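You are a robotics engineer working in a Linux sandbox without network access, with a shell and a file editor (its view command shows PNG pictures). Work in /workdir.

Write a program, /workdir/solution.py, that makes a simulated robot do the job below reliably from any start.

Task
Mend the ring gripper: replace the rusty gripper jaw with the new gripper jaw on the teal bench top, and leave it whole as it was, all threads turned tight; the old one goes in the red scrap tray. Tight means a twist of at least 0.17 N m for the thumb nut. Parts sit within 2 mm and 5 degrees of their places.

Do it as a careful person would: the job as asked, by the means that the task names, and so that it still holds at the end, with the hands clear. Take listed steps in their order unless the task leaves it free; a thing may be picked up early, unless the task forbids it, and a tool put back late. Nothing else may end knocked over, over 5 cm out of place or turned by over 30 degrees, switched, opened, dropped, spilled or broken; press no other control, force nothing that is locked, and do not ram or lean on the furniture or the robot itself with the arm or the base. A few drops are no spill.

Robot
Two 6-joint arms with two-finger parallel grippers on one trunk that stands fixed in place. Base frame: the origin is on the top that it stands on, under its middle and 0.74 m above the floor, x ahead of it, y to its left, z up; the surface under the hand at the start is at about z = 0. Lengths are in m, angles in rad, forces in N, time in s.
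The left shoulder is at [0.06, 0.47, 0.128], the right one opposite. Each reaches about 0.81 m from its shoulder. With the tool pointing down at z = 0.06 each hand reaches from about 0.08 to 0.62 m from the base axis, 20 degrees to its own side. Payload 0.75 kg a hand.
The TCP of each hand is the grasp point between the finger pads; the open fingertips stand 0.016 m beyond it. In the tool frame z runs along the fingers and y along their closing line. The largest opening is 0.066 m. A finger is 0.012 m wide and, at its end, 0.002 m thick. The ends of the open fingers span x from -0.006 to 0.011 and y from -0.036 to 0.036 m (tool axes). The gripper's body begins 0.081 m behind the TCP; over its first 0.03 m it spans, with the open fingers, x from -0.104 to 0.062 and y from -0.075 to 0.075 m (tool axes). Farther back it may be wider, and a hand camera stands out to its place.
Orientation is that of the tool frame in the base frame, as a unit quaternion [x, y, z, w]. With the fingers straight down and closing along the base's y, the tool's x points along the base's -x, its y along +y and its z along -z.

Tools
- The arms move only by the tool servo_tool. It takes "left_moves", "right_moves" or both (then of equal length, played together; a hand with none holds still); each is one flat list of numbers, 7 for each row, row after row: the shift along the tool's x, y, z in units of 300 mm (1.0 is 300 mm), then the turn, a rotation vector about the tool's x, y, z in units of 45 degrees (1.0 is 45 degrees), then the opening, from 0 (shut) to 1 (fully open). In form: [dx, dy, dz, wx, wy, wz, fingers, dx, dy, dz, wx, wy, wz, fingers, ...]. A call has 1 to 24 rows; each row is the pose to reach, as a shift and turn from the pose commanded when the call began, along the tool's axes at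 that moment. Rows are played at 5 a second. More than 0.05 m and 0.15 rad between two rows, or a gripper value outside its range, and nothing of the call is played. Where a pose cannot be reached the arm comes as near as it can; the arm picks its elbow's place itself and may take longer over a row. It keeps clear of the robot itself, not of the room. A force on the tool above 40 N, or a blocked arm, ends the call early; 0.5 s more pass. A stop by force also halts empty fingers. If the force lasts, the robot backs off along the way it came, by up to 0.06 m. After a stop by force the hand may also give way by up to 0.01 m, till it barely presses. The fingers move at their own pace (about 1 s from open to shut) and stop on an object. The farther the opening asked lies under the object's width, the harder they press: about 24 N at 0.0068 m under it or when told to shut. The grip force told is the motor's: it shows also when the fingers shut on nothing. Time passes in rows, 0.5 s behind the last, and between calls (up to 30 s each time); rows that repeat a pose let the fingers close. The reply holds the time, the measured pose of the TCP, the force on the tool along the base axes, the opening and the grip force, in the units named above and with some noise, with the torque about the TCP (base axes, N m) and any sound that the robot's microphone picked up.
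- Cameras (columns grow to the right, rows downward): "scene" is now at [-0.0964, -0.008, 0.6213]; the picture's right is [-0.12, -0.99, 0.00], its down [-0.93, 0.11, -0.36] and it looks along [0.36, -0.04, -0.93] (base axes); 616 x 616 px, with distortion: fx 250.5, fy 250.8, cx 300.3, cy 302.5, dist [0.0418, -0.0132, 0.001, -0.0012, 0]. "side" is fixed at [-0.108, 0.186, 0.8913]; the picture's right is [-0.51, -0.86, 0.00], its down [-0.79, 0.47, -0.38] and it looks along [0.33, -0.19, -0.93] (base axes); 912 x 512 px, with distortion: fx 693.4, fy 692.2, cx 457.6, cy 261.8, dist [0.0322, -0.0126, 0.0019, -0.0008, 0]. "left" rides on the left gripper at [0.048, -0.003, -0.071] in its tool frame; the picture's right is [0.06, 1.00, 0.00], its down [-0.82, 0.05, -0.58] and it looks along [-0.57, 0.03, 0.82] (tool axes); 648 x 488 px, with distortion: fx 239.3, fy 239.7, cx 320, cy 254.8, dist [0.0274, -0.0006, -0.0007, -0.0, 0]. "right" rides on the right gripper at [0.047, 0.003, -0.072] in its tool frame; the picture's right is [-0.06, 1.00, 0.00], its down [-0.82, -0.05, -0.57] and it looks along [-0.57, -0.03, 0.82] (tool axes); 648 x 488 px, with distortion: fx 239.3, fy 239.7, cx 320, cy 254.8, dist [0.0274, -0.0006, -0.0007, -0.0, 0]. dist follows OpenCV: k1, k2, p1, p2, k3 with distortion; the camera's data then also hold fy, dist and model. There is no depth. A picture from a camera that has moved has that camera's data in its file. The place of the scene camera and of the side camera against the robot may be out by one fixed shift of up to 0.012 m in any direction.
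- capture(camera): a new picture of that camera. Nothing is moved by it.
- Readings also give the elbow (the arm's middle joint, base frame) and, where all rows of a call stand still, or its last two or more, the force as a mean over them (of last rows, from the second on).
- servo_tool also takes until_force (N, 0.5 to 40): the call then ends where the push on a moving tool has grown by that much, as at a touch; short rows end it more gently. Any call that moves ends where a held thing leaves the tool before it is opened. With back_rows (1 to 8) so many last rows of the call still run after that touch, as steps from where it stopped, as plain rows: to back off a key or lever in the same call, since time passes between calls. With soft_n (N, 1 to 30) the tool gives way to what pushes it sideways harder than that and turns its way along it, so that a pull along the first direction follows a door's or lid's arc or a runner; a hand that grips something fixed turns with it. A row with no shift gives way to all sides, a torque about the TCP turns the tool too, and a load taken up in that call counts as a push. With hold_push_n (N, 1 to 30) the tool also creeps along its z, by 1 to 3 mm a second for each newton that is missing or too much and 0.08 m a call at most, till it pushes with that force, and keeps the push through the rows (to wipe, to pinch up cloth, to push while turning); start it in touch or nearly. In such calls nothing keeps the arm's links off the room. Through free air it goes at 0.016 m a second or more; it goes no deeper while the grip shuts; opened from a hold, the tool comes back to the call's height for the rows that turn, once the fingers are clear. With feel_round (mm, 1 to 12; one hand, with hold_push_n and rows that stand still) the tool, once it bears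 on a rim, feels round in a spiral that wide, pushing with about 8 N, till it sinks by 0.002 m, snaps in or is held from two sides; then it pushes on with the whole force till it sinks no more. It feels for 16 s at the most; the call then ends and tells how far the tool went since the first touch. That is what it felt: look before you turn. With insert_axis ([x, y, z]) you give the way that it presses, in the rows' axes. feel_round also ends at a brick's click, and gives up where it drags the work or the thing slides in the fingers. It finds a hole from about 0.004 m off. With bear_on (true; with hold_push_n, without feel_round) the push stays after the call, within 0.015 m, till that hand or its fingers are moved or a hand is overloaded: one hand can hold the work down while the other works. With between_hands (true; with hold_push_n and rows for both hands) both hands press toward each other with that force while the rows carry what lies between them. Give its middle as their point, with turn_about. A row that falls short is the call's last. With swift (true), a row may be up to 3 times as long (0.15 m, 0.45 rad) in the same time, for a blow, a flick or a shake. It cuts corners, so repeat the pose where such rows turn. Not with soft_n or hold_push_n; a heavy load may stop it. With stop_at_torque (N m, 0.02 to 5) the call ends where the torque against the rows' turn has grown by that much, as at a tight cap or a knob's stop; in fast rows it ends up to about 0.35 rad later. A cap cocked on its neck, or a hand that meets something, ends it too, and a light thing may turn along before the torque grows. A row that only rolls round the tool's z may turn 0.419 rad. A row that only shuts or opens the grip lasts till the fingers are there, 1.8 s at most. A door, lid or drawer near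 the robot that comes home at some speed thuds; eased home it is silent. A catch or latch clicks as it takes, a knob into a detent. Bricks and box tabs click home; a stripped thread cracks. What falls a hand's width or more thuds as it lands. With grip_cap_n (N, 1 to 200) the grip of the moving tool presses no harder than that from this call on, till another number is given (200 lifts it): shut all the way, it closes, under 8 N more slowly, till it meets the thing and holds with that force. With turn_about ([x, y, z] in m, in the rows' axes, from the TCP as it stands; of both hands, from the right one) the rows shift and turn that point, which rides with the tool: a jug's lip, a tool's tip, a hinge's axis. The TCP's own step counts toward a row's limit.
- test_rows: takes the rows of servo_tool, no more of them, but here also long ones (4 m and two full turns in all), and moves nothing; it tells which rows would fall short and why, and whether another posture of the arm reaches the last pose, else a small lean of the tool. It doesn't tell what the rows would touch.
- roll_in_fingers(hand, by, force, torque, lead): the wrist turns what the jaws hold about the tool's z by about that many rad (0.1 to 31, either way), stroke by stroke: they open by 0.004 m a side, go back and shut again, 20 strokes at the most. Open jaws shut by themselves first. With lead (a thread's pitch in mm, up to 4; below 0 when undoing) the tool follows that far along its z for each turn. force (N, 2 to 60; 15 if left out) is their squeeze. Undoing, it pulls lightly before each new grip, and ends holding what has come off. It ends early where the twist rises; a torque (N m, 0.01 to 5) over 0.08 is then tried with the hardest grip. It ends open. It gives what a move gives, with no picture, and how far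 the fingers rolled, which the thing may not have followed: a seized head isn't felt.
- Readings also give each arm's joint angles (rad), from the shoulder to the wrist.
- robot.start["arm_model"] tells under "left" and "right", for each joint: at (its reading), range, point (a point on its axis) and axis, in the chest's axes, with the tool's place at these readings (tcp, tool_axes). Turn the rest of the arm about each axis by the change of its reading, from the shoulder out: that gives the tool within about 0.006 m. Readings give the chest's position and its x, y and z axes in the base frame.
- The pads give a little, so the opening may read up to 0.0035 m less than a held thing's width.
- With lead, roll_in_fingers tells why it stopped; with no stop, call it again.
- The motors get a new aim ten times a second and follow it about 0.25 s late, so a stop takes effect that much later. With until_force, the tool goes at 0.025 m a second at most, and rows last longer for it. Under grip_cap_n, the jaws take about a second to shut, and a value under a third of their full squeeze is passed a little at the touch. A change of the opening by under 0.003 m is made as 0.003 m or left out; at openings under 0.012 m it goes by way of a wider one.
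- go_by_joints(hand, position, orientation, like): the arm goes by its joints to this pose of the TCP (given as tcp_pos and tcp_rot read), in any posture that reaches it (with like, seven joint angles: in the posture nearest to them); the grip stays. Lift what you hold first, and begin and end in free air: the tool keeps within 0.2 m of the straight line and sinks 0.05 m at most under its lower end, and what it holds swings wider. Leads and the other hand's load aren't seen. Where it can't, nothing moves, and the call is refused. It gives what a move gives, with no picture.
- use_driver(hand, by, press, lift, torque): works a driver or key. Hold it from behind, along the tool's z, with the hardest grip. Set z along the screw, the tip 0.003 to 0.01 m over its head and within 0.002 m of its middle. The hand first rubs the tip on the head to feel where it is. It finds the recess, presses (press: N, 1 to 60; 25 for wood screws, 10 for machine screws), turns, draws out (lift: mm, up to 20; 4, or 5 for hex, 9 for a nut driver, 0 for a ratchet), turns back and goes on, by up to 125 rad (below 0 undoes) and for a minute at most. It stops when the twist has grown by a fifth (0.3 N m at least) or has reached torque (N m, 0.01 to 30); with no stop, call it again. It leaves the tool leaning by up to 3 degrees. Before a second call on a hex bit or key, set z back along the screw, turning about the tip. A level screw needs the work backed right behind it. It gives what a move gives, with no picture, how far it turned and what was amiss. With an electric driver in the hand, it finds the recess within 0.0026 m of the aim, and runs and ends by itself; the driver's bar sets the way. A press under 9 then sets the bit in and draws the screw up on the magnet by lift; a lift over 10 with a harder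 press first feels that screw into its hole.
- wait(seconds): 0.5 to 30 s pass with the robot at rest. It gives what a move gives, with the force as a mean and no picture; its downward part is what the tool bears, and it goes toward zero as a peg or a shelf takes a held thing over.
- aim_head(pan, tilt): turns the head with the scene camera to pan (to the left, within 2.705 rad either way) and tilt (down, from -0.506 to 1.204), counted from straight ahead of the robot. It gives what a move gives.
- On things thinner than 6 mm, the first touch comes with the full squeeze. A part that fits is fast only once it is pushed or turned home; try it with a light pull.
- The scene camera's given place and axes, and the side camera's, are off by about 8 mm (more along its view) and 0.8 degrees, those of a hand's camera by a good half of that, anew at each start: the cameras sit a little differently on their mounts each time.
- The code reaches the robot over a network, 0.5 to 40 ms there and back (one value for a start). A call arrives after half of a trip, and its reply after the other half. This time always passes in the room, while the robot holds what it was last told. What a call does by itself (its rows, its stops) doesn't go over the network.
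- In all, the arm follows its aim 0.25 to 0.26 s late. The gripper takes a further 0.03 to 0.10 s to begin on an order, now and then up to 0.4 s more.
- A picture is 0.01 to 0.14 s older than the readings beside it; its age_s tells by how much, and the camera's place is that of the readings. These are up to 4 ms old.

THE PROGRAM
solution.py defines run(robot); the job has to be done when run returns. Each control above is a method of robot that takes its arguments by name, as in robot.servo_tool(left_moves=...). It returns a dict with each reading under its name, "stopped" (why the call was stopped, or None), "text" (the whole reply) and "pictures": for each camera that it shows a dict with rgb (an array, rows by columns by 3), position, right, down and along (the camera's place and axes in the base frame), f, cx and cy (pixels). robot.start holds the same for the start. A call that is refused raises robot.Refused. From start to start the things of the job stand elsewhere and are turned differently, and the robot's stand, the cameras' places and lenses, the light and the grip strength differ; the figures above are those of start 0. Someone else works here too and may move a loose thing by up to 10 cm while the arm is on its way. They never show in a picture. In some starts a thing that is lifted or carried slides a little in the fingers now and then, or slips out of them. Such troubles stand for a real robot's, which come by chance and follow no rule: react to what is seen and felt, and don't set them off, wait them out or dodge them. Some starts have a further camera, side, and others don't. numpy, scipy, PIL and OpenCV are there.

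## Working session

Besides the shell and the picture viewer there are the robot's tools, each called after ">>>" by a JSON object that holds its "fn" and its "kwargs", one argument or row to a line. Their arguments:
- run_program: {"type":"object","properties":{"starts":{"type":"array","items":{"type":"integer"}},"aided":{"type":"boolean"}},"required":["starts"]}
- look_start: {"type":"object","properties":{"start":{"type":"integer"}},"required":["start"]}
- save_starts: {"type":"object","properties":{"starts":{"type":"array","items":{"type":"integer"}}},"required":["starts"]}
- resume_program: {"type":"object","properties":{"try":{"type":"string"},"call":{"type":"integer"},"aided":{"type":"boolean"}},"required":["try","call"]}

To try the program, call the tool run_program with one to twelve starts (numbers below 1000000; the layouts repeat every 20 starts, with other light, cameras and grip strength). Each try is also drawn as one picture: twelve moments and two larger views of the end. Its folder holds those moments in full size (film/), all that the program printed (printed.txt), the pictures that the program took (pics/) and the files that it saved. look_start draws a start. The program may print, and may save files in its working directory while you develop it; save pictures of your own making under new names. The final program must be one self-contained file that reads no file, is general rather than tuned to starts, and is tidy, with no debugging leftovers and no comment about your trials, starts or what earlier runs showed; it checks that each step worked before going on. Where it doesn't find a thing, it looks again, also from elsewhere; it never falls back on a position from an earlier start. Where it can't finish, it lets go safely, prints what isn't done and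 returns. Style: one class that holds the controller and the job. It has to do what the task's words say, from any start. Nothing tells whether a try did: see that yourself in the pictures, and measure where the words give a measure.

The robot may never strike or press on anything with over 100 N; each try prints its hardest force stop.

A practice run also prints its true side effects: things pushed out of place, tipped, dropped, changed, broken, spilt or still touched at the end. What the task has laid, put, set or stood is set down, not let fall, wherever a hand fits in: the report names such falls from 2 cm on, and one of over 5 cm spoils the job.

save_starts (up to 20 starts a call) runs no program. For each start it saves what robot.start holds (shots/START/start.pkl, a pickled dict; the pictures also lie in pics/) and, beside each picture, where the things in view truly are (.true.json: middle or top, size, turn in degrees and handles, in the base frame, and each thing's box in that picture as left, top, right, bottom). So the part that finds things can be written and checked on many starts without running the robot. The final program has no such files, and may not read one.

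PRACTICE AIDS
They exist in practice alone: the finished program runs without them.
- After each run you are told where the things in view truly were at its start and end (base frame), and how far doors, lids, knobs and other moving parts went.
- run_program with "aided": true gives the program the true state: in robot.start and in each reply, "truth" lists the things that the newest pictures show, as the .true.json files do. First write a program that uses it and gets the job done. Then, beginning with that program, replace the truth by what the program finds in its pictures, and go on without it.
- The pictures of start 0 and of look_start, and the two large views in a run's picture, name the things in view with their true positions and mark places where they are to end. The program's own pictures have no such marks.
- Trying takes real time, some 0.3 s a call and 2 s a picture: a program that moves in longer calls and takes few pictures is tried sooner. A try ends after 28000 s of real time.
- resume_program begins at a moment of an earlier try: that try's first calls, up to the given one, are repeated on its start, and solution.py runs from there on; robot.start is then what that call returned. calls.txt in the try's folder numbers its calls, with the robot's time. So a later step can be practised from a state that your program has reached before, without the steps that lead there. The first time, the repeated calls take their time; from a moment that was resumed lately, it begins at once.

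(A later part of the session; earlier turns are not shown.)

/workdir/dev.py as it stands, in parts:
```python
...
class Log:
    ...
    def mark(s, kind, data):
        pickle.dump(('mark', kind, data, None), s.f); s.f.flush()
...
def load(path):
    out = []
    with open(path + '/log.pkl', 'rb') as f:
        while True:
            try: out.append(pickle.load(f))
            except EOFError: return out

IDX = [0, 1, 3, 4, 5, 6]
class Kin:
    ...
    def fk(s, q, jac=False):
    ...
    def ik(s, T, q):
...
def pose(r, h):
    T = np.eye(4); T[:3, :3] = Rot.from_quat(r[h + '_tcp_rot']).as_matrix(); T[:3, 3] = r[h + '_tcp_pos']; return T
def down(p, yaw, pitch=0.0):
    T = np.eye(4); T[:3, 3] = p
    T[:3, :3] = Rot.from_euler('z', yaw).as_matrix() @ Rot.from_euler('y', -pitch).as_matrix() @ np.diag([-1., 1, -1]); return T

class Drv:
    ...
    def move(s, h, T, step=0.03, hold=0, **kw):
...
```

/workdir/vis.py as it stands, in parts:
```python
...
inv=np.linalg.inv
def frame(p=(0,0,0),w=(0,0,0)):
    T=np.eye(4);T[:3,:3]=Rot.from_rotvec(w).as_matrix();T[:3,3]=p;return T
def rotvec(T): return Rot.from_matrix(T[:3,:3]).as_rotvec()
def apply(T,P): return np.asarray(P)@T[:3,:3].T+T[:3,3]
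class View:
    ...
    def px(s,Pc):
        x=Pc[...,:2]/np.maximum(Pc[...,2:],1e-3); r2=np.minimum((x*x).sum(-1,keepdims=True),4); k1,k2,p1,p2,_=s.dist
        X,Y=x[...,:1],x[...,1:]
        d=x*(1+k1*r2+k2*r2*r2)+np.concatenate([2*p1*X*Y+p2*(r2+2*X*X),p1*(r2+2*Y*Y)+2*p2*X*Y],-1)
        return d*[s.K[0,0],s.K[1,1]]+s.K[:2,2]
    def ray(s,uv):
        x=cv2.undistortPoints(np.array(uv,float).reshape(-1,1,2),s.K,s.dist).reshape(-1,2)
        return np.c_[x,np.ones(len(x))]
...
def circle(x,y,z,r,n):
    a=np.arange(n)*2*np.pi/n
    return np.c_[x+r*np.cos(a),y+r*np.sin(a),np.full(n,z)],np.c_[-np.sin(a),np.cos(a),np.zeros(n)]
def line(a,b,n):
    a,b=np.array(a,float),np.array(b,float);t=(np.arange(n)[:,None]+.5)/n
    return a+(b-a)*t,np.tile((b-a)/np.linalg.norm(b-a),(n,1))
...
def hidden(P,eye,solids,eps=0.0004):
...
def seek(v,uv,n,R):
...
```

```bash
cd /workdir; cat > fitgeo.py <<'EOF'
from dev import *
from vis import *
import sys
from scipy.optimize import least_squares
np.set_printoptions(suppress=True,precision=2,linewidth=200)
G=dict(px=68,py=80,pz=8,sx=56,sy=68,sz=12,sr=4.2,ring=55,ringz=69,col=25,colz=85,cin=17.5,cout=21.3,covz=84,nut=11,nutz=103,hole=2.8,pcd=45,body=55,bodyz=50,shank=6.5,headz=89)
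ANG=np.radians([90,210,330])
def model(G,eye):
    g={k:v/1000 for k,v in G.items()};E=[]
    for s in(1,-1):
        E.append(('plate',)+line((s*g['px'],-g['py']+.008,g['pz']),(s*g['px'],g['py']-.008,g['pz']),24))
        E.append(('plate',)+line((-g['px']+.008,s*g['py'],g['pz']),(g['px']-.008,s*g['py'],g['pz']),24))
        for t in(1,-1): E.append(('screw',)+circle(s*g['sx'],t*g['sy'],g['sz'],g['sr'],10))
    E.append(('ring',)+circle(0,0,g['ringz'],g['ring'],80))
    E.append(('col',)+circle(0,0,g['colz'],g['col'],30))
    E.append(('cin',)+circle(0,0,g['covz'],g['cin'],30))
    S=[('tube',0,0,0,.055,.008,g['ringz']),('tube',0,0,g['cin'],g['col'],.06,g['covz'])]
    for a in ANG:
        x,y=g['pcd']*np.cos(a),g['pcd']*np.sin(a)
        E.append(('nut',)+circle(x,y,g['nutz'],g['nut'],24));E.append(('hole',)+circle(x,y,g['nutz'],g['hole'],10))
        S+=[('tube',x,y,0,.0108,.089,g['nutz']),('tube',x,y,0,.0065,.069,.089)]
    return np.vstack([e[1] for e in E]),np.vstack([e[2] for e in E]),np.concatenate([[e[0]]*len(e[1]) for e in E]),S
def fingers(v):
    m=(cv2.GaussianBlur(v.rgb,(0,0),1).max(2)<62).astype(np.uint8);m[:190]=0
    m=cv2.morphologyEx(m,cv2.MORPH_OPEN,np.ones((3,3)))
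    n,l=cv2.connectedComponents(m);keep=np.unique(l[-30]);keep=keep[keep>0]
    return cv2.dilate(np.isin(l,keep).astype(np.uint8),np.ones((9,9)))>0
def measure(v,T,G,R):
    P,D,tag,S=model(G,T[:3,3]);Ti=inv(T);uv=v.px(apply(Ti,P));t=v.px(apply(Ti,P+D*1e-4))-uv;t/=np.linalg.norm(t,axis=1)[:,None];n=np.c_[-t[:,1],t[:,0]]
    ok=~hidden(P,T[:3,3],S)&(uv>4).all(1)&(uv<[643,483]).all(1)
    ok[ok]&=~v.fm[uv[ok,1].astype(int),uv[ok,0].astype(int)]
    i=np.where(ok)[0];off,st=seek(v,uv[i],n[i],R);k=st>0.35;i=i[k]
    return i,uv[i]+off[k,None]*n[i],n[i],P,tag
def track(v,T,G,Rs=(12,8,5,3,2,2)):
    for R in Rs:
        i,m,n,P,tag=measure(v,T,G,R)
        f=lambda x:((v.px(apply(inv(frame(x[:3],x[3:])@T),P[i]))-m)*n).sum(1)
        x=least_squares(f,np.zeros(6),loss='cauchy',f_scale=R/5,x_scale=[1,1,1,10,10,10],max_nfev=10).x;T=frame(x[:3],x[3:])@T
    return T,f(x)
def coarse(v,T,G,R=45):
    P,D,tag,S=model(G,T[:3,3]);Ti=inv(T);uv=v.px(apply(Ti,P));t=v.px(apply(Ti,P+D*1e-4))-uv;t/=np.linalg.norm(t,axis=1)[:,None]
    ok=~hidden(P,T[:3,3],S)&(uv>0).all(1)&(uv<[647,487]).all(1)
    im=cv2.GaussianBlur(v.img,(0,0),2);gx=cv2.Sobel(im,-1,1,0)/8;gy=cv2.Sobel(im,-1,0,1)/8;gx[v.fm]=0;gy[v.fm]=0
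    gx,gy=[np.pad(a,((R,R),(R,R),(0,0))) for a in(gx,gy)];sc=0
    for (u,w),(a,b) in zip(uv[ok].round().astype(int),t[ok]):
        sc=sc+np.minimum(np.linalg.norm(-b*gx[w:w+2*R+1,u:u+2*R+1]+a*gy[w:w+2*R+1,u:u+2*R+1],axis=2),.5)
    dy,dx=np.array(np.unravel_index(sc.argmax(),sc.shape))-R
    c=uv[ok].mean(0);a,b=v.ray([c,c+[dx,dy]]);a/=np.linalg.norm(a);b/=np.linalg.norm(b)
    return T@frame(w=np.cross(b,a))
def draw(v,T,G,s=2):
    im=cv2.resize(v.rgb[...,::-1],None,fx=s,fy=s,interpolation=cv2.INTER_CUBIC);i,m,n,P,tag=measure(v,T,G,2)
    for u in v.px(apply(inv(T),P[i])): cv2.circle(im,tuple(((u+.5)*s-.5).round().astype(int)),1,(0,255,0),-1)
    return im
if __name__=='__main__':
    L=load('runs/003_start7');C=np.array([.25,.03,0])
    vs=[View(r['pictures']['left']) for n,_,r,_ in L if n=='capture'];vs=[vs[0]]+vs[-9:]
    import json
    for k in('004','008','010','013','015','018'):
        p=json.load(open(f'runs/002_start7/pics/{k}_left.json'));p['rgb']=cv2.imread(f'runs/002_start7/pics/{k}_left.png')[...,::-1].copy();vs.append(View(p))
    Ts=[]
    for v in vs:
        v.fm=fingers(v);T=coarse(v,frame(-C)@v.T,G);T,r=track(v,T,G);Ts.append(T);D=frame(C)@T@inv(v.T)
        print(len(r),np.median(abs(r)).round(2),(T[:3,3]+C-v.T[:3,3])*1e3,np.degrees(rotvec(D)))
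    free='px py pz sx sy sz sr ring col colz cin covz nut hole'.split()
    for R in(6,4,3,2,2):
        M=[measure(v,T,G,R) for v,T in zip(vs,Ts)]
        def f(x):
            g=dict(G);g.update({k:G[k]+a*1e3 for k,a in zip(free,x)});P=model(g,None)[0];o=[]
            for j,(v,T,(i,m,n,_,_)) in enumerate(zip(vs,Ts,M)):
                y=x[len(free)+6*j:][:6];o.append(((v.px(apply(inv(frame(y[:3],y[3:])@T),P[i]))-m)*n).sum(1))
            return np.concatenate(o)
        x=least_squares(f,np.zeros(len(free)+6*len(vs)),loss='cauchy',f_scale=R/6,max_nfev=12,x_scale='jac').x;r=f(x)
        G.update({k:round(G[k]+a*1e3,2) for k,a in zip(free,x)})
        Ts=[frame(y[:3],y[3:])@T for T,y in zip(Ts,x[len(free):].reshape(-1,6))]
        print(np.median(abs(r)),{k:float(G[k]) for k in free})
    for v,T in zip(vs,Ts): print((T[:3,3]+C-v.T[:3,3])*1e3,np.degrees(rotvec(frame(C)@T@inv(v.T))))
    cv2.imwrite('v/a.png',np.vstack([np.hstack([draw(vs[j],Ts[j],G)[:700,250:1000] for j in js]) for js in((0,6),(12,15))]))
EOF
time python3 fitgeo.py
```

```text
316 0.64 [5.8  7.36 4.88] [ 1.78  1.45 -2.36]
299 0.63 [3.27 6.72 3.7 ] [ 1.82  1.25 -2.3 ]
295 0.58 [1.5  4.58 2.48] [ 2.01  1.01 -2.11]
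303 0.66 [6.11 9.32 4.32] [ 0.94  1.51 -2.21]
305 0.62 [7.79 8.76 4.57] [ 0.89  1.52 -2.23]
289 0.54 [8.5  7.25 4.54] [ 0.97  1.1  -2.27]
279 0.48 [9.19 5.24 4.51] [ 1.04  1.13 -2.25]
276 0.48 [7.06 3.17 4.71] [ 1.15  0.35 -2.32]
307 0.57 [4.99 1.23 4.41] [ 1.23  0.18 -2.21]
298 0.52 [3.78 0.82 4.42] [ 1.15  0.24 -2.24]
336 0.6 [7.19 6.76 4.72] [ 1.87  1.52 -2.42]
295 0.8 [5.93 7.14 4.41] [ 1.7   1.58 -2.41]
293 0.63 [3.6  8.63 5.59] [-0.2   0.44 -2.76]
243 0.4 [9.  4.9 4.3] [ 0.97  1.23 -2.27]
243 0.39 [7.17 4.69 4.23] [ 1.37  0.85 -2.63]
214 0.33 [6.67 4.16 7.09] [ 1.52  0.64 -2.47]
0.2571289176514034 {'px': 66.43, 'py': 80.32, 'pz': 9.42, 'sx': 54.46, 'sy': 68.03, 'sz': 12.77, 'sr': 4.78, 'ring': 54.94, 'col': 25.84, 'colz': 84.87, 'cin': 18.21, 'covz': 84.26, 'nut': 10.76, 'hole': 2.9}
0.2188077214538761 {'px': 66.38, 'py': 80.38, 'pz': 9.44, 'sx': 54.25, 'sy': 68.25, 'sz': 12.52, 'sr': 5.08, 'ring': 54.95, 'col': 25.85, 'colz': 84.95, 'cin': 18.26, 'covz': 84.15, 'nut': 10.77, 'hole': 2.9}
0.21638954914570102 {'px': 66.38, 'py': 80.41, 'pz': 9.4, 'sx': 54.25, 'sy': 68.34, 'sz': 12.07, 'sr': 5.14, 'ring': 54.96, 'col': 25.85, 'colz': 84.95, 'cin': 18.27, 'covz': 84.12, 'nut': 10.77, 'hole': 2.9}
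0.21116005276940375 {'px': 66.4, 'py': 80.43, 'pz': 9.37, 'sx': 54.27, 'sy': 68.37, 'sz': 12.0, 'sr': 5.15, 'ring': 54.98, 'col': 25.86, 'colz': 84.93, 'cin': 18.28, 'covz': 84.08, 'nut': 10.8, 'hole': 2.9}
0.2109940150047867 {'px': 66.4, 'py': 80.44, 'pz': 9.38, 'sx': 54.3, 'sy': 68.4, 'sz': 11.87, 'sr': 5.15, 'ring': 55.0, 'col': 25.87, 'colz': 84.92, 'cin': 18.29, 'covz': 84.07, 'nut': 10.82, 'hole': 2.9}
[3.73 8.48 4.28] [ 1.37  0.61 -2.31]
[1.28 7.8  3.53] [ 1.46  0.46 -2.42]
[-0.15  5.86  2.63] [ 1.63  0.49 -2.37]
[3.68 8.28 3.99] [ 1.38  0.57 -2.24]
[5.84 7.76 4.45] [ 1.32  0.71 -2.28]
[7.88 6.14 4.89] [ 1.39  0.86 -2.27]
[9.07 4.22 5.14] [ 1.42  1.06 -2.32]
[8.56 2.36 4.6 ] [ 1.5   1.01 -2.19]
[7.06 0.17 3.98] [ 1.63  1.01 -2.25]
[ 5.49 -0.84  3.39] [ 1.75  1.02 -2.28]
[3.74 8.47 4.29] [ 1.4   0.5  -2.27]
[3.65 8.07 3.98] [ 1.32  0.59 -2.36]
[3.86 7.78 5.34] [ 0.14  0.6  -2.69]
[8.76 3.92 4.86] [ 1.41  1.11 -2.28]
[7.64 4.   3.53] [ 1.23  0.81 -2.8 ]
[7.06 4.22 5.15] [ 1.2   1.33 -2.4 ]
real	0m20.453s
user	0m29.050s
sys	0m0.472s
```

View /workdir/v/a.png

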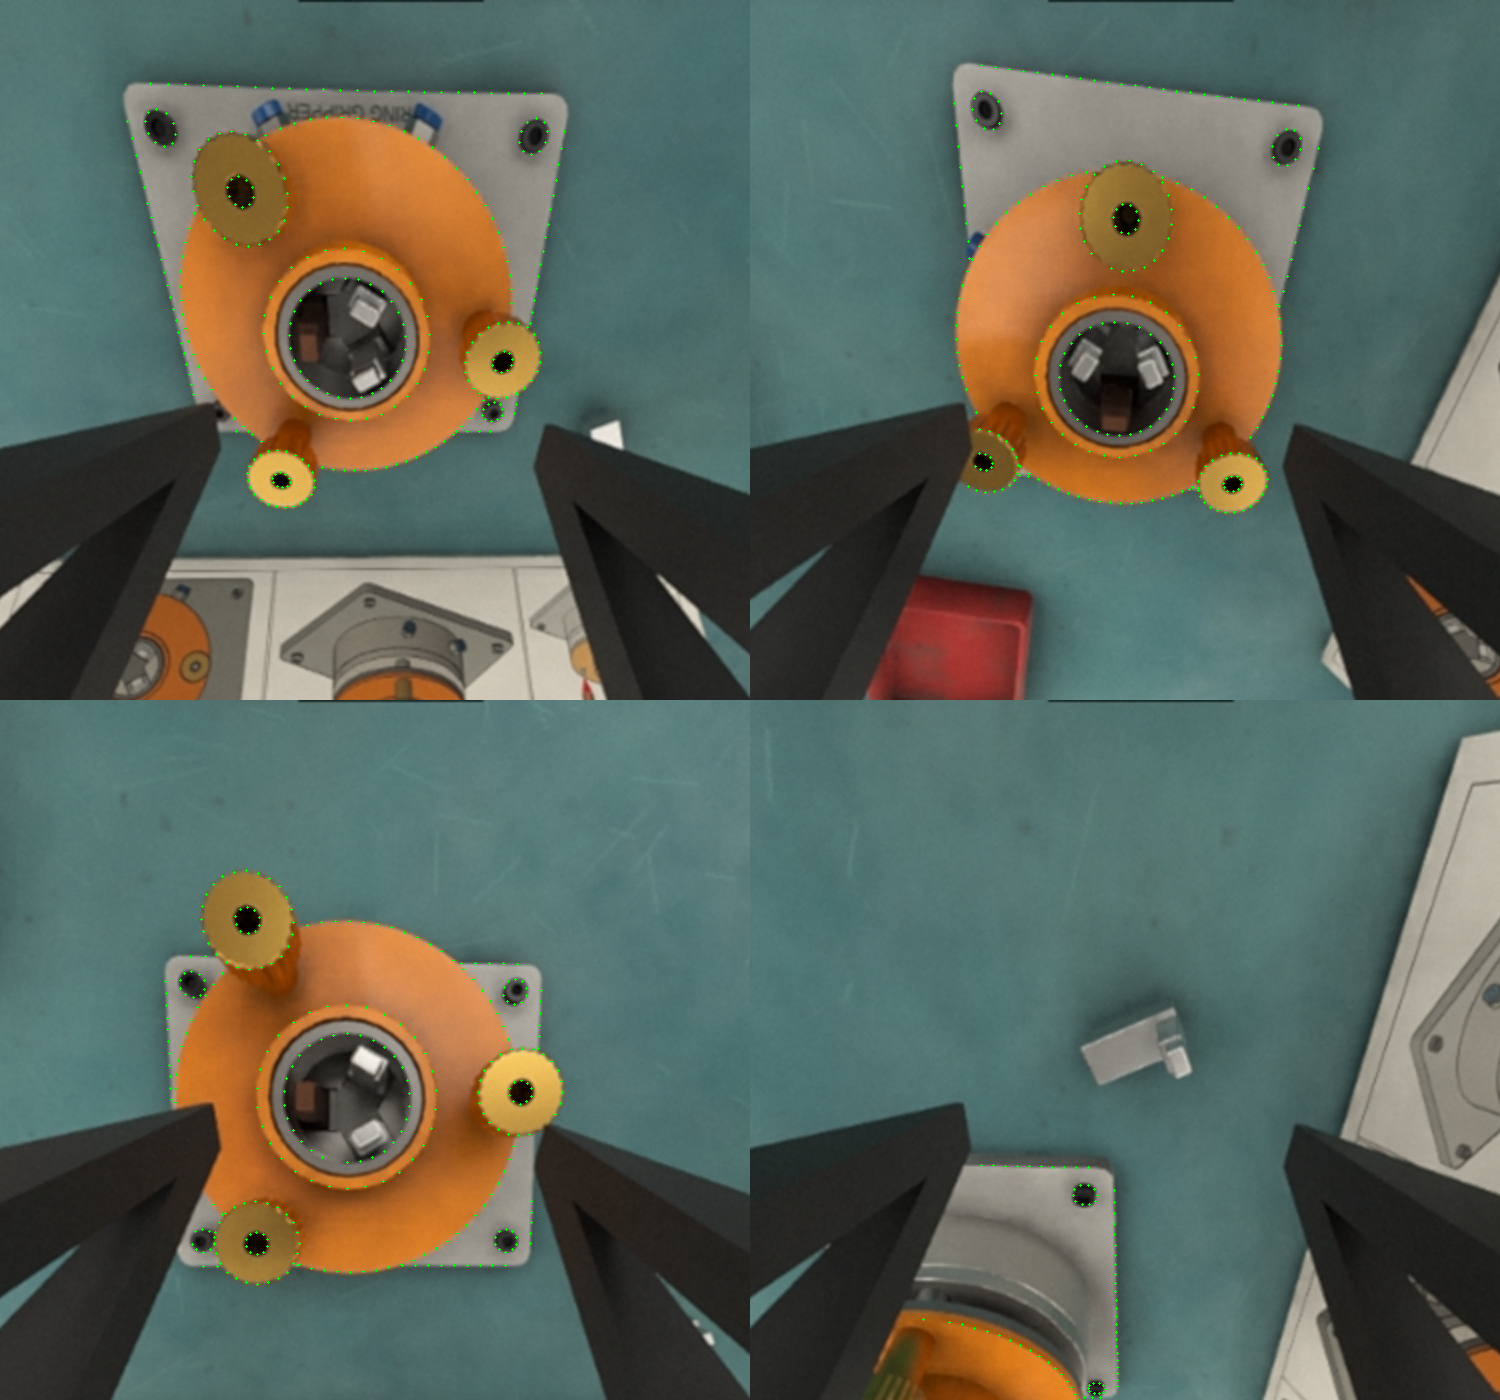

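```bash
cd /workdir; cat > solution.py <<'EOF'
import sys; sys.path.insert(0, '/workdir')
from dev import *
def run(robot):
    d = Drv(robot); rng = np.random.default_rng(1)
    C = np.array([t for t in robot.start['truth'] if t['name'] == 'guard ring'][0]['centre']); C[2] = 0
    d.r.mark('C', C)
    for h, o, sg in (('left', 'right', 1), ('right', 'left', -1)):
        p = d.cmd[o][:3, 3]
        d.move(o, down([0.25, -sg * 0.36, 0.26], 0))
        d.move(h, down(C + [0, sg * 0.1, 0.2], 0))
        for i in range(36):
            off = np.array([rng.uniform(-0.08, 0.04), sg * rng.uniform(-0.05, 0.16), rng.uniform(0.14, 0.2)])
            yaw = -sg * rng.uniform(0.3, 2.4) if abs(off[1]) > 0.08 else -sg * rng.uniform(-0.6, 2.6)
            T = down(C + off, yaw)
            T[:3, :3] = Rot.from_rotvec(rng.uniform(-0.15, 0.15, 3)).as_matrix() @ T[:3, :3]
            r = d.move(h, T, hold=1); d.r.capture(camera=h)
        d.move(h, down(C + [0, sg * 0.1, 0.2], 0))
        for g in (0.75, 0.5, 0.25, 0.1, 0, 1):
            d.grip[h] = g; r = d.move(h, d.cmd[h], hold=2); d.r.capture(camera=h)
EOF
```

```text
(no output)
```

>>> {"fn": "run_program", "kwargs": {
  "starts": [7,4,12],
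  "aided": true
}}

```text
start 7: the program ran to its end; ended at 231 s after 175 calls; force stops 0; side effects: none; picture: runs/004_start7/film.png
truly, at the start (base frame, m): gripper jaw middle [0.324, 0.161, 0.024], turned -156.0 degrees; gripper jaw middle [0.272, 0.043, 0.066], turned 30.0 degrees; gripper jaw middle [0.228, 0.043, 0.066], turned 150.0 degrees; jaw cover middle [0.25, 0.03, 0.072], turned -90.0 degrees; guard ring middle [0.25, 0.03, 0.075], turned -90.0 degrees; thumb nut middle [0.289, 0.008, 0.086], turned -90.0 degrees; thumb nut middle [0.25, 0.075, 0.086], turned -90.0 degrees; thumb nut middle [0.211, 0.008, 0.086], turned -90.0 degrees; rusty gripper jaw middle [0.25, 0.005, 0.066], turned -90.0 degrees; red scrap tray top [0.147, -0.201, 0.004], turned -96.0 degrees; leaflet middle [0.503, 0.026, 0.133], turned -90.0 degrees; scrap tray middle [0.147, -0.201, 0.015], turned -96.0 degrees
truly, at the end (base frame, m): gripper jaw middle [0.324, 0.161, 0.024], turned -156.0 degrees; gripper jaw middle [0.272, 0.043, 0.066], turned 30.0 degrees; gripper jaw middle [0.228, 0.043, 0.066], turned 150.0 degrees; jaw cover middle [0.25, 0.03, 0.072], turned -90.0 degrees; guard ring middle [0.25, 0.03, 0.075], turned -90.0 degrees; thumb nut middle [0.289, 0.008, 0.086], turned -90.0 degrees; thumb nut middle [0.25, 0.075, 0.086], turned -90.0 degrees; thumb nut middle [0.211, 0.008, 0.086], turned -90.0 degrees; rusty gripper jaw middle [0.25, 0.005, 0.066], turned -90.0 degrees; red scrap tray top [0.147, -0.201, 0.004], turned -96.0 degrees; leaflet middle [0.503, 0.026, 0.133], turned -90.0 degrees; scrap tray middle [0.147, -0.201, 0.015], turned -96.0 degrees

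start 4: the program ran to its end; ended at 230 s after 175 calls; force stops 0; side effects: none; picture: runs/004_start4/film.png
truly, at the start (base frame, m): gripper jaw middle [0.309, -0.059, 0.024], turned 72.0 degrees; gripper jaw middle [0.222, 0.043, 0.066], turned 30.0 degrees; gripper jaw middle [0.178, 0.043, 0.066], turned 150.0 degrees; jaw cover middle [0.2, 0.03, 0.072], turned -90.0 degrees; guard ring middle [0.2, 0.03, 0.075], turned -90.0 degrees; thumb nut middle [0.239, 0.008, 0.086], turned -90.0 degrees; thumb nut middle [0.2, 0.075, 0.086], turned -90.0 degrees; thumb nut middle [0.161, 0.008, 0.086], turned -90.0 degrees; rusty gripper jaw middle [0.2, 0.005, 0.066], turned -90.0 degrees; red scrap tray top [0.208, -0.168, 0.004], turned -104.0 degrees; leaflet middle [0.455, 0.053, 0.133], turned -96.0 degrees; scrap tray middle [0.208, -0.168, 0.015], turned -104.0 degrees
truly, at the end (base frame, m): gripper jaw middle [0.309, -0.059, 0.024], turned 72.0 degrees; gripper jaw middle [0.222, 0.043, 0.066], turned 30.0 degrees; gripper jaw middle [0.178, 0.043, 0.066], turned 150.0 degrees; jaw cover middle [0.2, 0.03, 0.072], turned -90.0 degrees; guard ring middle [0.2, 0.03, 0.075], turned -90.0 degrees; thumb nut middle [0.239, 0.008, 0.086], turned -90.0 degrees; thumb nut middle [0.2, 0.075, 0.086], turned -90.0 degrees; thumb nut middle [0.161, 0.008, 0.086], turned -90.0 degrees; rusty gripper jaw middle [0.2, 0.005, 0.066], turned -90.0 degrees; red scrap tray top [0.208, -0.168, 0.004], turned -104.0 degrees; scrap tray middle [0.208, -0.168, 0.015], turned -104.0 degrees; leaflet middle [0.455, 0.053, 0.133], turned -96.0 degrees

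start 12: the program ran to its end; ended at 235 s after 175 calls; force stops 0; side effects: none; picture: runs/004_start12/film.png
truly, at the start (base frame, m): gripper jaw middle [0.239, 0.157, 0.024], turned -10.0 degrees; gripper jaw middle [0.272, 0.043, 0.066], turned 30.0 degrees; gripper jaw middle [0.228, 0.043, 0.066], turned 150.0 degrees; jaw cover middle [0.25, 0.03, 0.072], turned -90.0 degrees; guard ring middle [0.25, 0.03, 0.075], turned -90.0 degrees; thumb nut middle [0.289, 0.008, 0.086], turned -90.0 degrees; thumb nut middle [0.25, 0.075, 0.086], turned -90.0 degrees; thumb nut middle [0.211, 0.008, 0.086], turned -90.0 degrees; rusty gripper jaw middle [0.25, 0.005, 0.066], turned -90.0 degrees; red scrap tray top [0.193, -0.157, 0.004], turned -60.0 degrees; leaflet middle [0.525, -0.03, 0.133], turned -93.0 degrees; scrap tray middle [0.193, -0.157, 0.015], turned -60.0 degrees
truly, at the end (base frame, m): gripper jaw middle [0.239, 0.157, 0.024], turned -10.0 degrees; gripper jaw middle [0.272, 0.043, 0.066], turned 30.0 degrees; gripper jaw middle [0.228, 0.043, 0.066], turned 150.0 degrees; jaw cover middle [0.25, 0.03, 0.072], turned -90.0 degrees; guard ring middle [0.25, 0.03, 0.075], turned -90.0 degrees; thumb nut middle [0.289, 0.008, 0.086], turned -90.0 degrees; thumb nut middle [0.25, 0.075, 0.086], turned -90.0 degrees; thumb nut middle [0.211, 0.008, 0.086], turned -90.0 degrees; rusty gripper jaw middle [0.25, 0.005, 0.066], turned -90.0 degrees; red scrap tray top [0.193, -0.157, 0.004], turned -60.0 degrees; scrap tray middle [0.193, -0.157, 0.015], turned -60.0 degrees; leaflet middle [0.525, -0.03, 0.133], turned -93.0 degrees
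```

```bash
cd /workdir; cat > an4.py <<'EOF'
from fitgeo import *
import pickle
G.update({'px': 66.4, 'py': 80.44, 'pz': 9.38, 'sx': 54.3, 'sy': 68.4, 'sz': 11.87, 'sr': 5.15, 'ring': 55.0, 'col': 25.87, 'colz': 84.92, 'cin': 18.29, 'covz': 84.07, 'nut': 10.82, 'hole': 2.9})
out={}
for s in(7,4,12):
    L=load(f'runs/004_start{s}');C=[r for n,k,r,_ in L if n=='mark'][0]
    for h in('left','right'):
        rows=[];prev=None
        for n,kw,r,note in L:
            if n=='servo_tool': last=r;cmd=note[1]
            if n=='capture' and kw['camera']==h:
                v=View(r['pictures'][h]);v.fm=fingers(v)
                T,res=track(v,coarse(v,frame(-C)@v.T,G),G)
                last={k:x for k,x in last.items() if k not in('truth','pictures')}
                rows.append(dict(T=frame(C)@T,V=v.T,r=last,cmd=cmd,n=len(res),med=np.median(abs(res))))
        out[s,h]=(L[0][2]['arm_model'],L[0][2]['chest position'],rows)
        print(s,h,np.round([r['med'] for r in rows],2))
pickle.dump(out,open('kin.pkl','wb'))
EOF
time python3 an4.py; cat > an5.py <<'EOF'
from dev import *
from vis import *
from scipy.optimize import least_squares
np.set_printoptions(suppress=True,precision=2,linewidth=220)
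out=pickle.load(open('kin.pkl','rb'))
for (s,h),(am,cp,rows) in out.items():
    k=Kin({'arm_model':am,'chest position':cp},h)
    rows=[r for r in rows if r['med']<0.33 and r['n']>150]
    X=np.array([inv(pose(r['r'],h))@r['V'] for r in rows]);Xm=frame(X[:,:3,3].mean(0),np.mean([rotvec(x) for x in X],0))
    print(s,h,len(rows),'mount',Xm[:3,3]*1e3,X[:,:3,3].std(0)*1e3,np.degrees(np.std([rotvec(x) for x in X],0)))
    for r in rows:
        r['q']=k.ik(r['V']@inv(Xm),np.array(r['r'][h+'_joint angles'])[IDX]);r['qc']=k.ik(r['cmd'],r['q'])
        r['J']=k.fk(r['q'],True)[1]
    tcp=inv(Xm)
    def f(x,mode):
        o=[]
        for r in rows:
            dq=x[:6].copy()
            if mode>=1: dq+=x[12:18]*r['J'][2]
            if mode>=2: dq+=x[18:24]*np.tanh((r['qc']-r['q']+[0,.012,-.003,0,0,0])/.003)
            P=k.fk(r['q']+dq)@Xm@frame(x[6:9],x[9:12])
            o.append(np.r_[((r['T']@tcp)[:3,3]-(P@tcp)[:3,3])*1e3,np.degrees(rotvec(r['T']@inv(P)))*3])
        return np.r_[np.concatenate(o),x/.05]
    for mode in(0,1,2):
        x=least_squares(f,np.zeros(24),args=(mode,),loss='soft_l1').x;e=f(x,mode)[:-24].reshape(-1,6)/[1,1,1,3,3,3]
        print('  ',mode,'rms',e.std(0),'dq',np.degrees(x[:6]),'he',x[6:9]*1e3,np.degrees(x[9:12]),'\n        ',np.degrees(x[12:18]),np.degrees(x[18:])) if mode else print('  ',mode,'rms',e.std(0),'dq',np.degrees(x[:6]),'he',x[6:9]*1e3,np.degrees(x[9:12]))
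EOF
python3 an5.py
```

```text
7 left [0.23 0.25 0.24 0.16 0.18 0.26 0.17 0.15 0.2  0.14 0.26 0.29 0.22 0.18 0.26 0.19 0.23 0.24 0.27 0.24 0.33 0.27 0.25 0.22 0.27 0.69 0.16 0.15 0.33 0.31 0.12 0.24 0.21 0.17 0.27 0.25 0.26 0.29 0.29
 0.29 0.26 0.26]
7 right [0.33 0.22 0.33 0.26 0.23 0.16 0.32 0.21 0.35 0.32 0.24 0.23 0.18 0.34 0.23 0.29 0.26 0.31 0.2  0.22 0.22 0.31 0.21 0.33 0.37 0.19 0.28 0.3  0.26 0.22 0.26 0.27 0.3  0.24 0.31 0.31 0.31 0.31 0.3
 0.29 0.32 0.32]
4 left [0.17 0.2  0.2  0.18 0.12 0.23 0.19 0.42 0.12 0.66 0.18 0.18 0.19 0.16 0.17 0.2  0.17 0.17 0.15 0.16 0.19 0.16 0.17 0.16 0.15 0.24 0.14 0.13 0.59 0.19 0.17 0.23 0.14 0.17 0.23 0.21 0.62 0.73 0.71
 0.22 0.2  0.53]
4 right [0.23 0.18 0.24 0.19 0.19 0.17 0.27 0.17 0.28 0.2  0.24 0.22 0.16 0.22 0.23 0.2  0.18 0.25 0.21 0.2  0.19 0.26 0.19 0.25 0.26 0.23 0.24 0.26 0.17 0.2  0.19 0.23 0.29 0.37 0.26 0.25 0.29 0.28 0.31
 0.27 0.25 0.28]
12 left [0.23 0.25 0.27 0.15 0.19 0.26 0.18 0.17 0.15 0.2  0.29 0.25 0.17 0.23 0.18 0.36 0.21 0.18 0.19 0.21 0.31 0.22 0.26 0.19 0.22 0.26 0.17 0.14 0.27 0.24 0.21 0.21 0.18 0.18 0.23 0.21 0.23 0.21 0.21
 0.2  0.21 0.22]
12 right [0.21 0.16 0.27 0.19 0.19 0.27 0.28 0.16 0.44 0.45 0.22 0.24 0.16 0.41 0.5  0.22 0.23 0.29 0.19 0.2  0.2  0.25 0.18 0.91 0.21 0.19 0.23 0.61 0.17 0.23 0.23 0.23 0.66 0.38 0.41 0.21 0.22 0.23 0.26
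 0.22 0.24 0.22]
7 left 38 mount [ 47.49  -2.35 -71.19] [0.5  0.26 0.17] [0.07 0.09 0.05]
   0 rms [0.66 0.86 0.54 0.15 0.1  0.08] dq [-0.66  0.47 -0.71 -0.12  2.04 -1.56] he [ 4.2   1.98 -2.59] [-0.11 -1.06  1.02]
   1 rms [0.62 0.83 0.41 0.14 0.09 0.07] dq [-0.66  0.96 -0.49 -0.11  1.9  -1.55] he [ 4.25  2.45 -3.44] [-0.13 -1.05  1.02] 
         [-0.    1.04  0.36  2.87  0.86  0.  ] [0. 0. 0. 0. 0. 0.]
   2 rms [0.48 0.81 0.41 0.14 0.09 0.1 ] dq [-0.62  0.86 -0.48 -0.23  1.91 -1.55] he [ 4.2   2.52 -3.36] [-0.14 -1.05  1.02] 
         [0.   0.85 0.32 2.32 1.26 0.  ] [ 0.1  -0.02  0.    0.13 -0.03  0.03]
7 right 36 mount [ 47.22   2.47 -71.05] [0.53 0.36 0.17] [0.11 0.07 0.05]
   0 rms [0.43 0.45 0.64 0.13 0.1  0.13] dq [-0.21 -0.61  0.66  1.28 -0.82 -1.52] he [-2.94 -2.05 -0.02] [-0.48  0.54 -1.4 ]
   1 rms [0.43 0.44 0.54 0.14 0.08 0.13] dq [-0.21 -0.98  0.72  1.27 -0.76 -1.52] he [-2.93 -2.29  0.43] [-0.47  0.54 -1.39] 
         [-0.   -0.68  0.3  -1.51 -0.42 -0.  ] [0. 0. 0. 0. 0. 0.]
   2 rms [0.42 0.44 0.54 0.14 0.09 0.13] dq [-0.2  -0.97  0.72  1.28 -0.78 -1.47] he [-2.9  -2.3   0.43] [-0.47  0.52 -1.37] 
         [ 0.   -0.67  0.22 -1.55 -0.41 -0.  ] [-0.02  0.    0.03 -0.01  0.02 -0.09]
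4 left 35 mount [ 46.85  -3.1  -71.03] [0.36 0.65 0.17] [0.07 0.09 0.05]
   0 rms [0.35 0.31 0.41 0.14 0.11 0.05] dq [ 0.64 -0.01  0.21 -1.2  -0.83  3.24] he [-1.19  4.95  3.53] [-0.08  1.47 -2.1 ]
   1 rms [0.34 0.29 0.38 0.14 0.11 0.05] dq [ 0.64 -0.05  0.6  -1.2  -0.87  3.24] he [-1.18  5.09  3.34] [-0.08  1.48 -2.1 ] 
         [ 0.   -0.14  1.22  0.3   0.41 -0.  ] [0. 0. 0. 0. 0. 0.]
   2 rms [0.34 0.29 0.38 0.14 0.11 0.05] dq [ 0.64 -0.04  0.57 -1.34 -0.88  3.23] he [-1.18  5.1   3.33] [-0.08  1.47 -2.1 ] 
         [-0.   -0.1   1.08  0.39  0.21 -0.  ] [-0.01  0.01  0.01  0.14  0.02 -0.01]
4 right 39 mount [ 48.23   2.78 -70.99] [0.32 0.74 0.19] [0.11 0.06 0.05]
   0 rms [0.52 0.9  0.81 0.2  0.09 0.12] dq [-0.04  0.57 -0.86 -1.4   1.02 -0.65] he [-2.45  1.7  -0.49] [-0.32  0.26 -0.61]
   1 rms [0.53 0.86 0.75 0.19 0.1  0.12] dq [-0.05  1.04 -0.54 -1.39  0.92 -0.65] he [-2.5   2.1  -1.26] [-0.35  0.25 -0.6 ] 
         [ 0.    0.88  0.88  1.67  1.06 -0.  ] [0. 0. 0. 0. 0. 0.]
   2 rms [0.51 0.86 0.75 0.19 0.1  0.12] dq [-0.08  1.02 -0.55 -1.39  0.88 -0.68] he [-2.52  2.11 -1.27] [-0.35  0.26 -0.63] 
         [ 0.    0.8   0.63  1.58  1.19 -0.  ] [ 0.03 -0.01  0.06  0.    0.04  0.05]
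12 left 40 mount [ 47.44  -3.55 -71.  ] [0.69 0.38 0.14] [0.07 0.05 0.05]
   0 rms [0.66 0.39 0.72 0.14 0.08 0.09] dq [-1.53 -0.77  0.84  4.   -0.41  0.31] he [-1.34  5.03  4.88] [ 0.08 -0.04 -0.4 ]
   1 rms [0.67 0.38 0.53 0.16 0.08 0.09] dq [-1.54 -1.18  1.17  4.   -0.4   0.31] he [-1.38  4.98  5.12] [ 0.1  -0.03 -0.4 ] 
         [-0.   -0.9   1.13  0.3   0.23 -0.  ] [0. 0. 0. 0. 0. 0.]
   2 rms [0.54 0.42 0.53 0.17 0.08 0.1 ] dq [-1.45 -1.13  1.22  3.1  -0.44  0.3 ] he [-1.4   5.13  4.95] [ 0.1  -0.03 -0.38] 
         [ 0.   -0.79  1.14  0.08  0.32 -0.  ] [ 0.11 -0.   -0.02  0.93 -0.01 -0.02]
12 right 32 mount [ 47.95   3.41 -71.05] [0.65 0.59 0.19] [0.06 0.08 0.06]
   0 rms [0.64 0.62 0.82 0.12 0.12 0.09] dq [ 0.9  -0.14  0.71 -0.63 -2.42 -1.05] he [ 2.33  4.71 -1.11] [-0.64  0.45 -0.95]
   1 rms [0.6  0.66 0.52 0.14 0.12 0.09] dq [ 0.9  -0.87  1.22 -0.62 -2.42 -1.05] he [ 2.34  4.56 -0.73] [-0.61  0.44 -0.95] 
         [ 0.   -1.41  1.6  -0.02 -0.69  0.  ] [0. 0. 0. 0. 0. 0.]
   2 rms [0.58 0.63 0.49 0.14 0.12 0.09] dq [ 0.93 -0.79  1.26 -0.66 -2.44 -1.02] he [ 2.33  4.52 -0.67] [-0.61  0.44 -0.92] 
         [-0.   -1.2   1.78  0.2  -0.78  0.  ] [-0.03  0.04  0.    0.03  0.04 -0.05]
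real	0m38.199s
user	0m36.987s
sys	0m1.305s
```

```bash
cd /workdir; cat > an6.py <<'EOF'
from dev import *
from vis import *
from scipy.optimize import least_squares
np.set_printoptions(suppress=True,precision=2,linewidth=220)
out=pickle.load(open('kin.pkl','rb'))
HE={(7,'left'):[4.2,1.98,-2.59,-.11,-1.06],(7,'right'):[-2.94,-2.05,-.02,-.48,.54],(4,'left'):[-1.19,4.95,3.53,-.08,1.47],(4,'right'):[-2.45,1.7,-.49,-.32,.26],(12,'left'):[-1.34,5.03,4.88,.08,-.04],(12,'right'):[2.33,4.71,-1.11,-.64,.45]}
sets=[]
for (s,h),(am,cp,rows) in out.items():
    def f(x): return np.concatenate([((frame(x[:3])@pose(r['r'],h)@frame(x[3:6]))[:3,3]-r['V'][:3,3])*1e3 for r in rows])
    x=least_squares(f,np.zeros(6)).x;X=frame(x[3:6],np.mean([rotvec(inv(pose(r['r'],h))@r['V']) for r in rows],0))
    e=HE[s,h];Xt=X@frame(np.array(e[:3])/1e3)
    print(s,h,'bias',x[:3]*1e3,'mount',x[3:]*1e3,'rms',f(x).std(),'true~',Xt[:3,3]*1e3)
    L=load(f'runs/004_start{s}');vs=[]
    for n,kw,r,note in L:
        if n=='servo_tool': last=r
        if n=='capture' and kw['camera']==h: vs.append((View(r['pictures'][h]),last[h+'_width']))
    sets.append((X,Xt,vs[-6:]+vs[3:5]))
    print([w for _,w in vs[-8:]])
pickle.dump(sets,open('fing.pkl','wb'))
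v=sets[0][2]
cv2.imwrite('v/a.png',np.hstack([cv2.resize((255*(v[i][0].rgb[170:400,200:440,::-1]/255.)**.6).astype(np.uint8),None,fx=2.5,fy=2.5,interpolation=cv2.INTER_CUBIC) for i in(5,2,4)]))
EOF
python3 an6.py
```

```text
7 left bias [ 0.63  0.38 -0.41] mount [ 47.54  -2.86 -71.6 ] rms 0.17040850542870087 true~ [ 47.66   1.34 -74.86]
[0.066, 0.066, 0.0499, 0.0331, 0.0161, 0.006, 0.0, 0.066]
7 right bias [ 0.78  0.09 -0.29] mount [ 47.41   2.9  -71.39] rms 0.1649761061632415 true~ [ 49.28   0.07 -70.23]
[0.066, 0.066, 0.0499, 0.0331, 0.017, 0.006, 0.0, 0.066]
4 left bias [ 0.06 -0.98 -0.23] mount [ 47.5   -2.84 -71.26] rms 0.15547187565533985 true~ [ 41.36  -3.67 -71.22]
[0.0659, 0.0659, 0.05, 0.0331, 0.0158, 0.0061, 0.0, 0.0659]
4 right bias [-0.4  -0.98 -0.54] mount [ 47.5    2.76 -71.52] rms 0.14516467167420005 true~ [ 46.54   0.25 -72.9 ]
[0.0659, 0.0659, 0.05, 0.0331, 0.0169, 0.0061, 0.0, 0.0655]
12 left bias [-0.78 -0.7  -0.6 ] mount [ 47.52  -2.81 -71.58] rms 0.1466503167066268 true~ [ 40.53  -3.73 -70.48]
[0.0659, 0.0659, 0.0499, 0.033, 0.016, 0.0061, 0.0, 0.0659]
12 right bias [-1.03 -0.33 -0.57] mount [ 47.5    2.86 -71.54] rms 0.18364004100832454 true~ [ 44.15   4.99 -75.15]
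[0.0659, 0.0659, 0.0499, 0.033, 0.017, 0.0061, 0.0, 0.0656]
```

View /workdir/v/a.png

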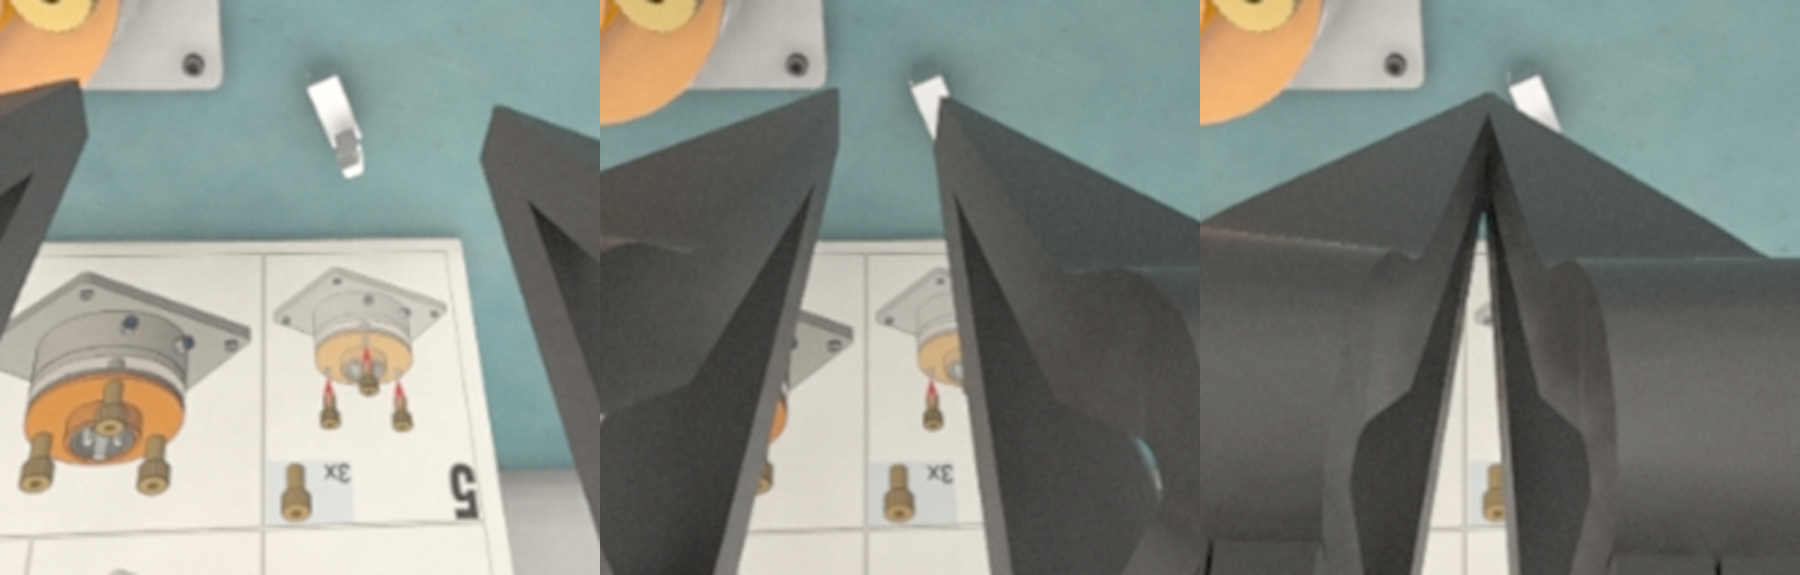

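```bash
cd /workdir; cat > an7.py <<'EOF'
from dev import *
from vis import *
from scipy.optimize import least_squares
np.set_printoptions(suppress=True,precision=2,linewidth=220)
sets=pickle.load(open('fing.pkl','rb'))
# initial vertices from one picture
X,Xt,vs=sets[0];v,w=vs[5];v2,w2=vs[2]
def tri(a,b,sg):
    ra=v.ray((np.array(a)+.5)/2.5-.5+[200,170])[0];rb=v2.ray((np.array(b)-[600,0]+.5)/2.5-.5+[200,170])[0]
    A=np.c_[Xt[:3,:3]@ra,-Xt[:3,:3]@rb];t=np.linalg.lstsq(A,[0,sg*(w-w2)/2,0],rcond=None)[0]
    p=Xt[:3,3]+t[0]*Xt[:3,:3]@ra;p[1]=sg*p[1]-w/2;return p
print(tri([80,80],[837,89],-1)*1e3,tri([88,132],[838,145],-1)*1e3,tri([495,105],[941,97],1)*1e3,tri([481,158],[935,148],1)*1e3)
V=np.array([[7,0,15],[-5,0,15],[20,14,-20],[-8,1,-25.]])/1e3   # A tip near, B tip far, C on top edge, D on inner edge
def pts(V,w):
    P=[];D=[]
    for sg in(1,-1):
        for a,b,n,t0,t1 in((0,2,14,.12,.75),(0,1,5,.2,.8),(1,3,16,.06,1)):
            A,B=V[a].copy(),V[b].copy();A[1]=sg*(A[1]+w/2);B[1]=sg*(B[1]+w/2)
            p,d=line(A+(B-A)*t0,A+(B-A)*t1,n);P.append(p);D.append(d*sg*(1 if b==2 else -1))
    return np.vstack(P),np.vstack(D)
def seekp(v,uv,n,R):
    t=np.arange(-R-1,R+1.01,0.5);g=(uv[:,None]+t[None,:,None]*n[:,None]).astype(np.float32)
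    pr=cv2.remap(v.img,g[...,0],g[...,1],cv2.INTER_LINEAR).sum(2);G=pr[:,2:]-pr[:,:-2];t=t[1:-1]
    G=G*(1 if G.max(1).mean()>-G.min(1).mean() else -1)
    i=G[:,1:-1].argmax(1)+1;k=np.arange(len(uv));a,b,c=G[k,i-1],G[k,i],G[k,i+1]
    return t[i]+np.clip(0.25*(a-c)/np.minimum(a-2*b+c,-1e-6),-.5,.5),b
Xs=[s[1].copy() for s in sets]
for R in(25,15,8,5,3,2):
    M=[]
    for X,(X0,Xt,vs) in zip(Xs,sets):
        for v,w in vs:
            if w<.012: continue
            P,D=pts(V,w);Ti=inv(X);uv=v.px(apply(Ti,P));t=v.px(apply(Ti,P+D*1e-4))-uv;t/=np.linalg.norm(t,axis=1)[:,None];n=np.c_[-t[:,1],t[:,0]]
            off,st=seekp(v,uv,n,R);i=np.where(st>1)[0];M.append((len(M) and 0,[x is X for x in Xs].index(True),v,w,i,uv[i]+off[i,None]*n[i],n[i]))
    def f(x,pr=True):
        W=V+x[:12].reshape(4,3);Y=[frame(y[:3],y[3:])@X for X,y in zip(Xs,x[12:].reshape(-1,6))]
        o=[((v.px(apply(inv(Y[j]),pts(W,w)[0][i]))-m)*n).sum(1) for _,j,v,w,i,m,n in M]
        if pr:
            for y,(X0,Xt,_) in zip(Y,sets): o+=[(y[:3,3]-Xt[:3,3])*[1e3,1e3,300],rotvec(y@inv(X0))*57*1.0]
            o.append([(W[2,2]+.02)*1e4,(W[3,2]+.025)*1e4,(W[0,2]-.0155)*1e4])
        return np.concatenate(o)
    x=least_squares(f,np.zeros(12+36),loss='soft_l1',f_scale=max(R/8,.4),x_scale='jac',max_nfev=20).x;r=f(x,False)
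    V=V+x[:12].reshape(4,3);Xs=[frame(y[:3],y[3:])@X for X,y in zip(Xs,x[12:].reshape(-1,6))]
    print(R,len(r),np.median(abs(r)))
print(V*1e3)
for X,(X0,Xt,_) in zip(Xs,sets): print(X[:3,3]*1e3,(X[:3,3]-Xt[:3,3])*1e3,np.degrees(rotvec(X@inv(X0))))
print(np.degrees(rotvec(sets[0][0])),np.degrees(rotvec(sets[1][0])))
EOF
python3 an7.py
```

```text
[ 7.72 -1.56 15.77] [-0.94 -1.85 14.68] [ 7.98  2.22 14.4 ] [-1.57  2.08 13.91]
25 2518 0.3586165172764628
15 2511 0.21426524098299626
8 2514 0.16329150260469466
5 2507 0.13519223484880272
3 2501 0.12138303541989245
2 2497 0.11636260769499958
[[  9.1    0.19  15.5 ]
 [ -0.89  -0.11  14.74]
 [ 15.34  17.73 -20.  ]
 [-15.8    3.99 -25.  ]]
[ 48.07  -0.64 -74.2 ] [ 0.41 -1.98  0.66] [ 0.15  0.07 -0.35]
[ 49.32   1.19 -70.31] [ 0.04  1.12 -0.08] [ 0.42 -0.16  0.08]
[ 41.29  -2.4  -70.6 ] [-0.07  1.27  0.62] [-0.12  0.3  -0.69]
[ 46.9    0.81 -72.18] [0.36 0.56 0.72] [ 0.26 -0.06  0.05]
[ 40.26  -4.28 -69.66] [-0.27 -0.55  0.82] [ 0.02  0.48 -0.3 ]
[ 43.65   5.11 -74.04] [-0.5   0.12  1.12] [ 0.17 -0.26  0.05]
[-28.16 -26.43  83.68] [-26.82 -28.61  90.21]
```

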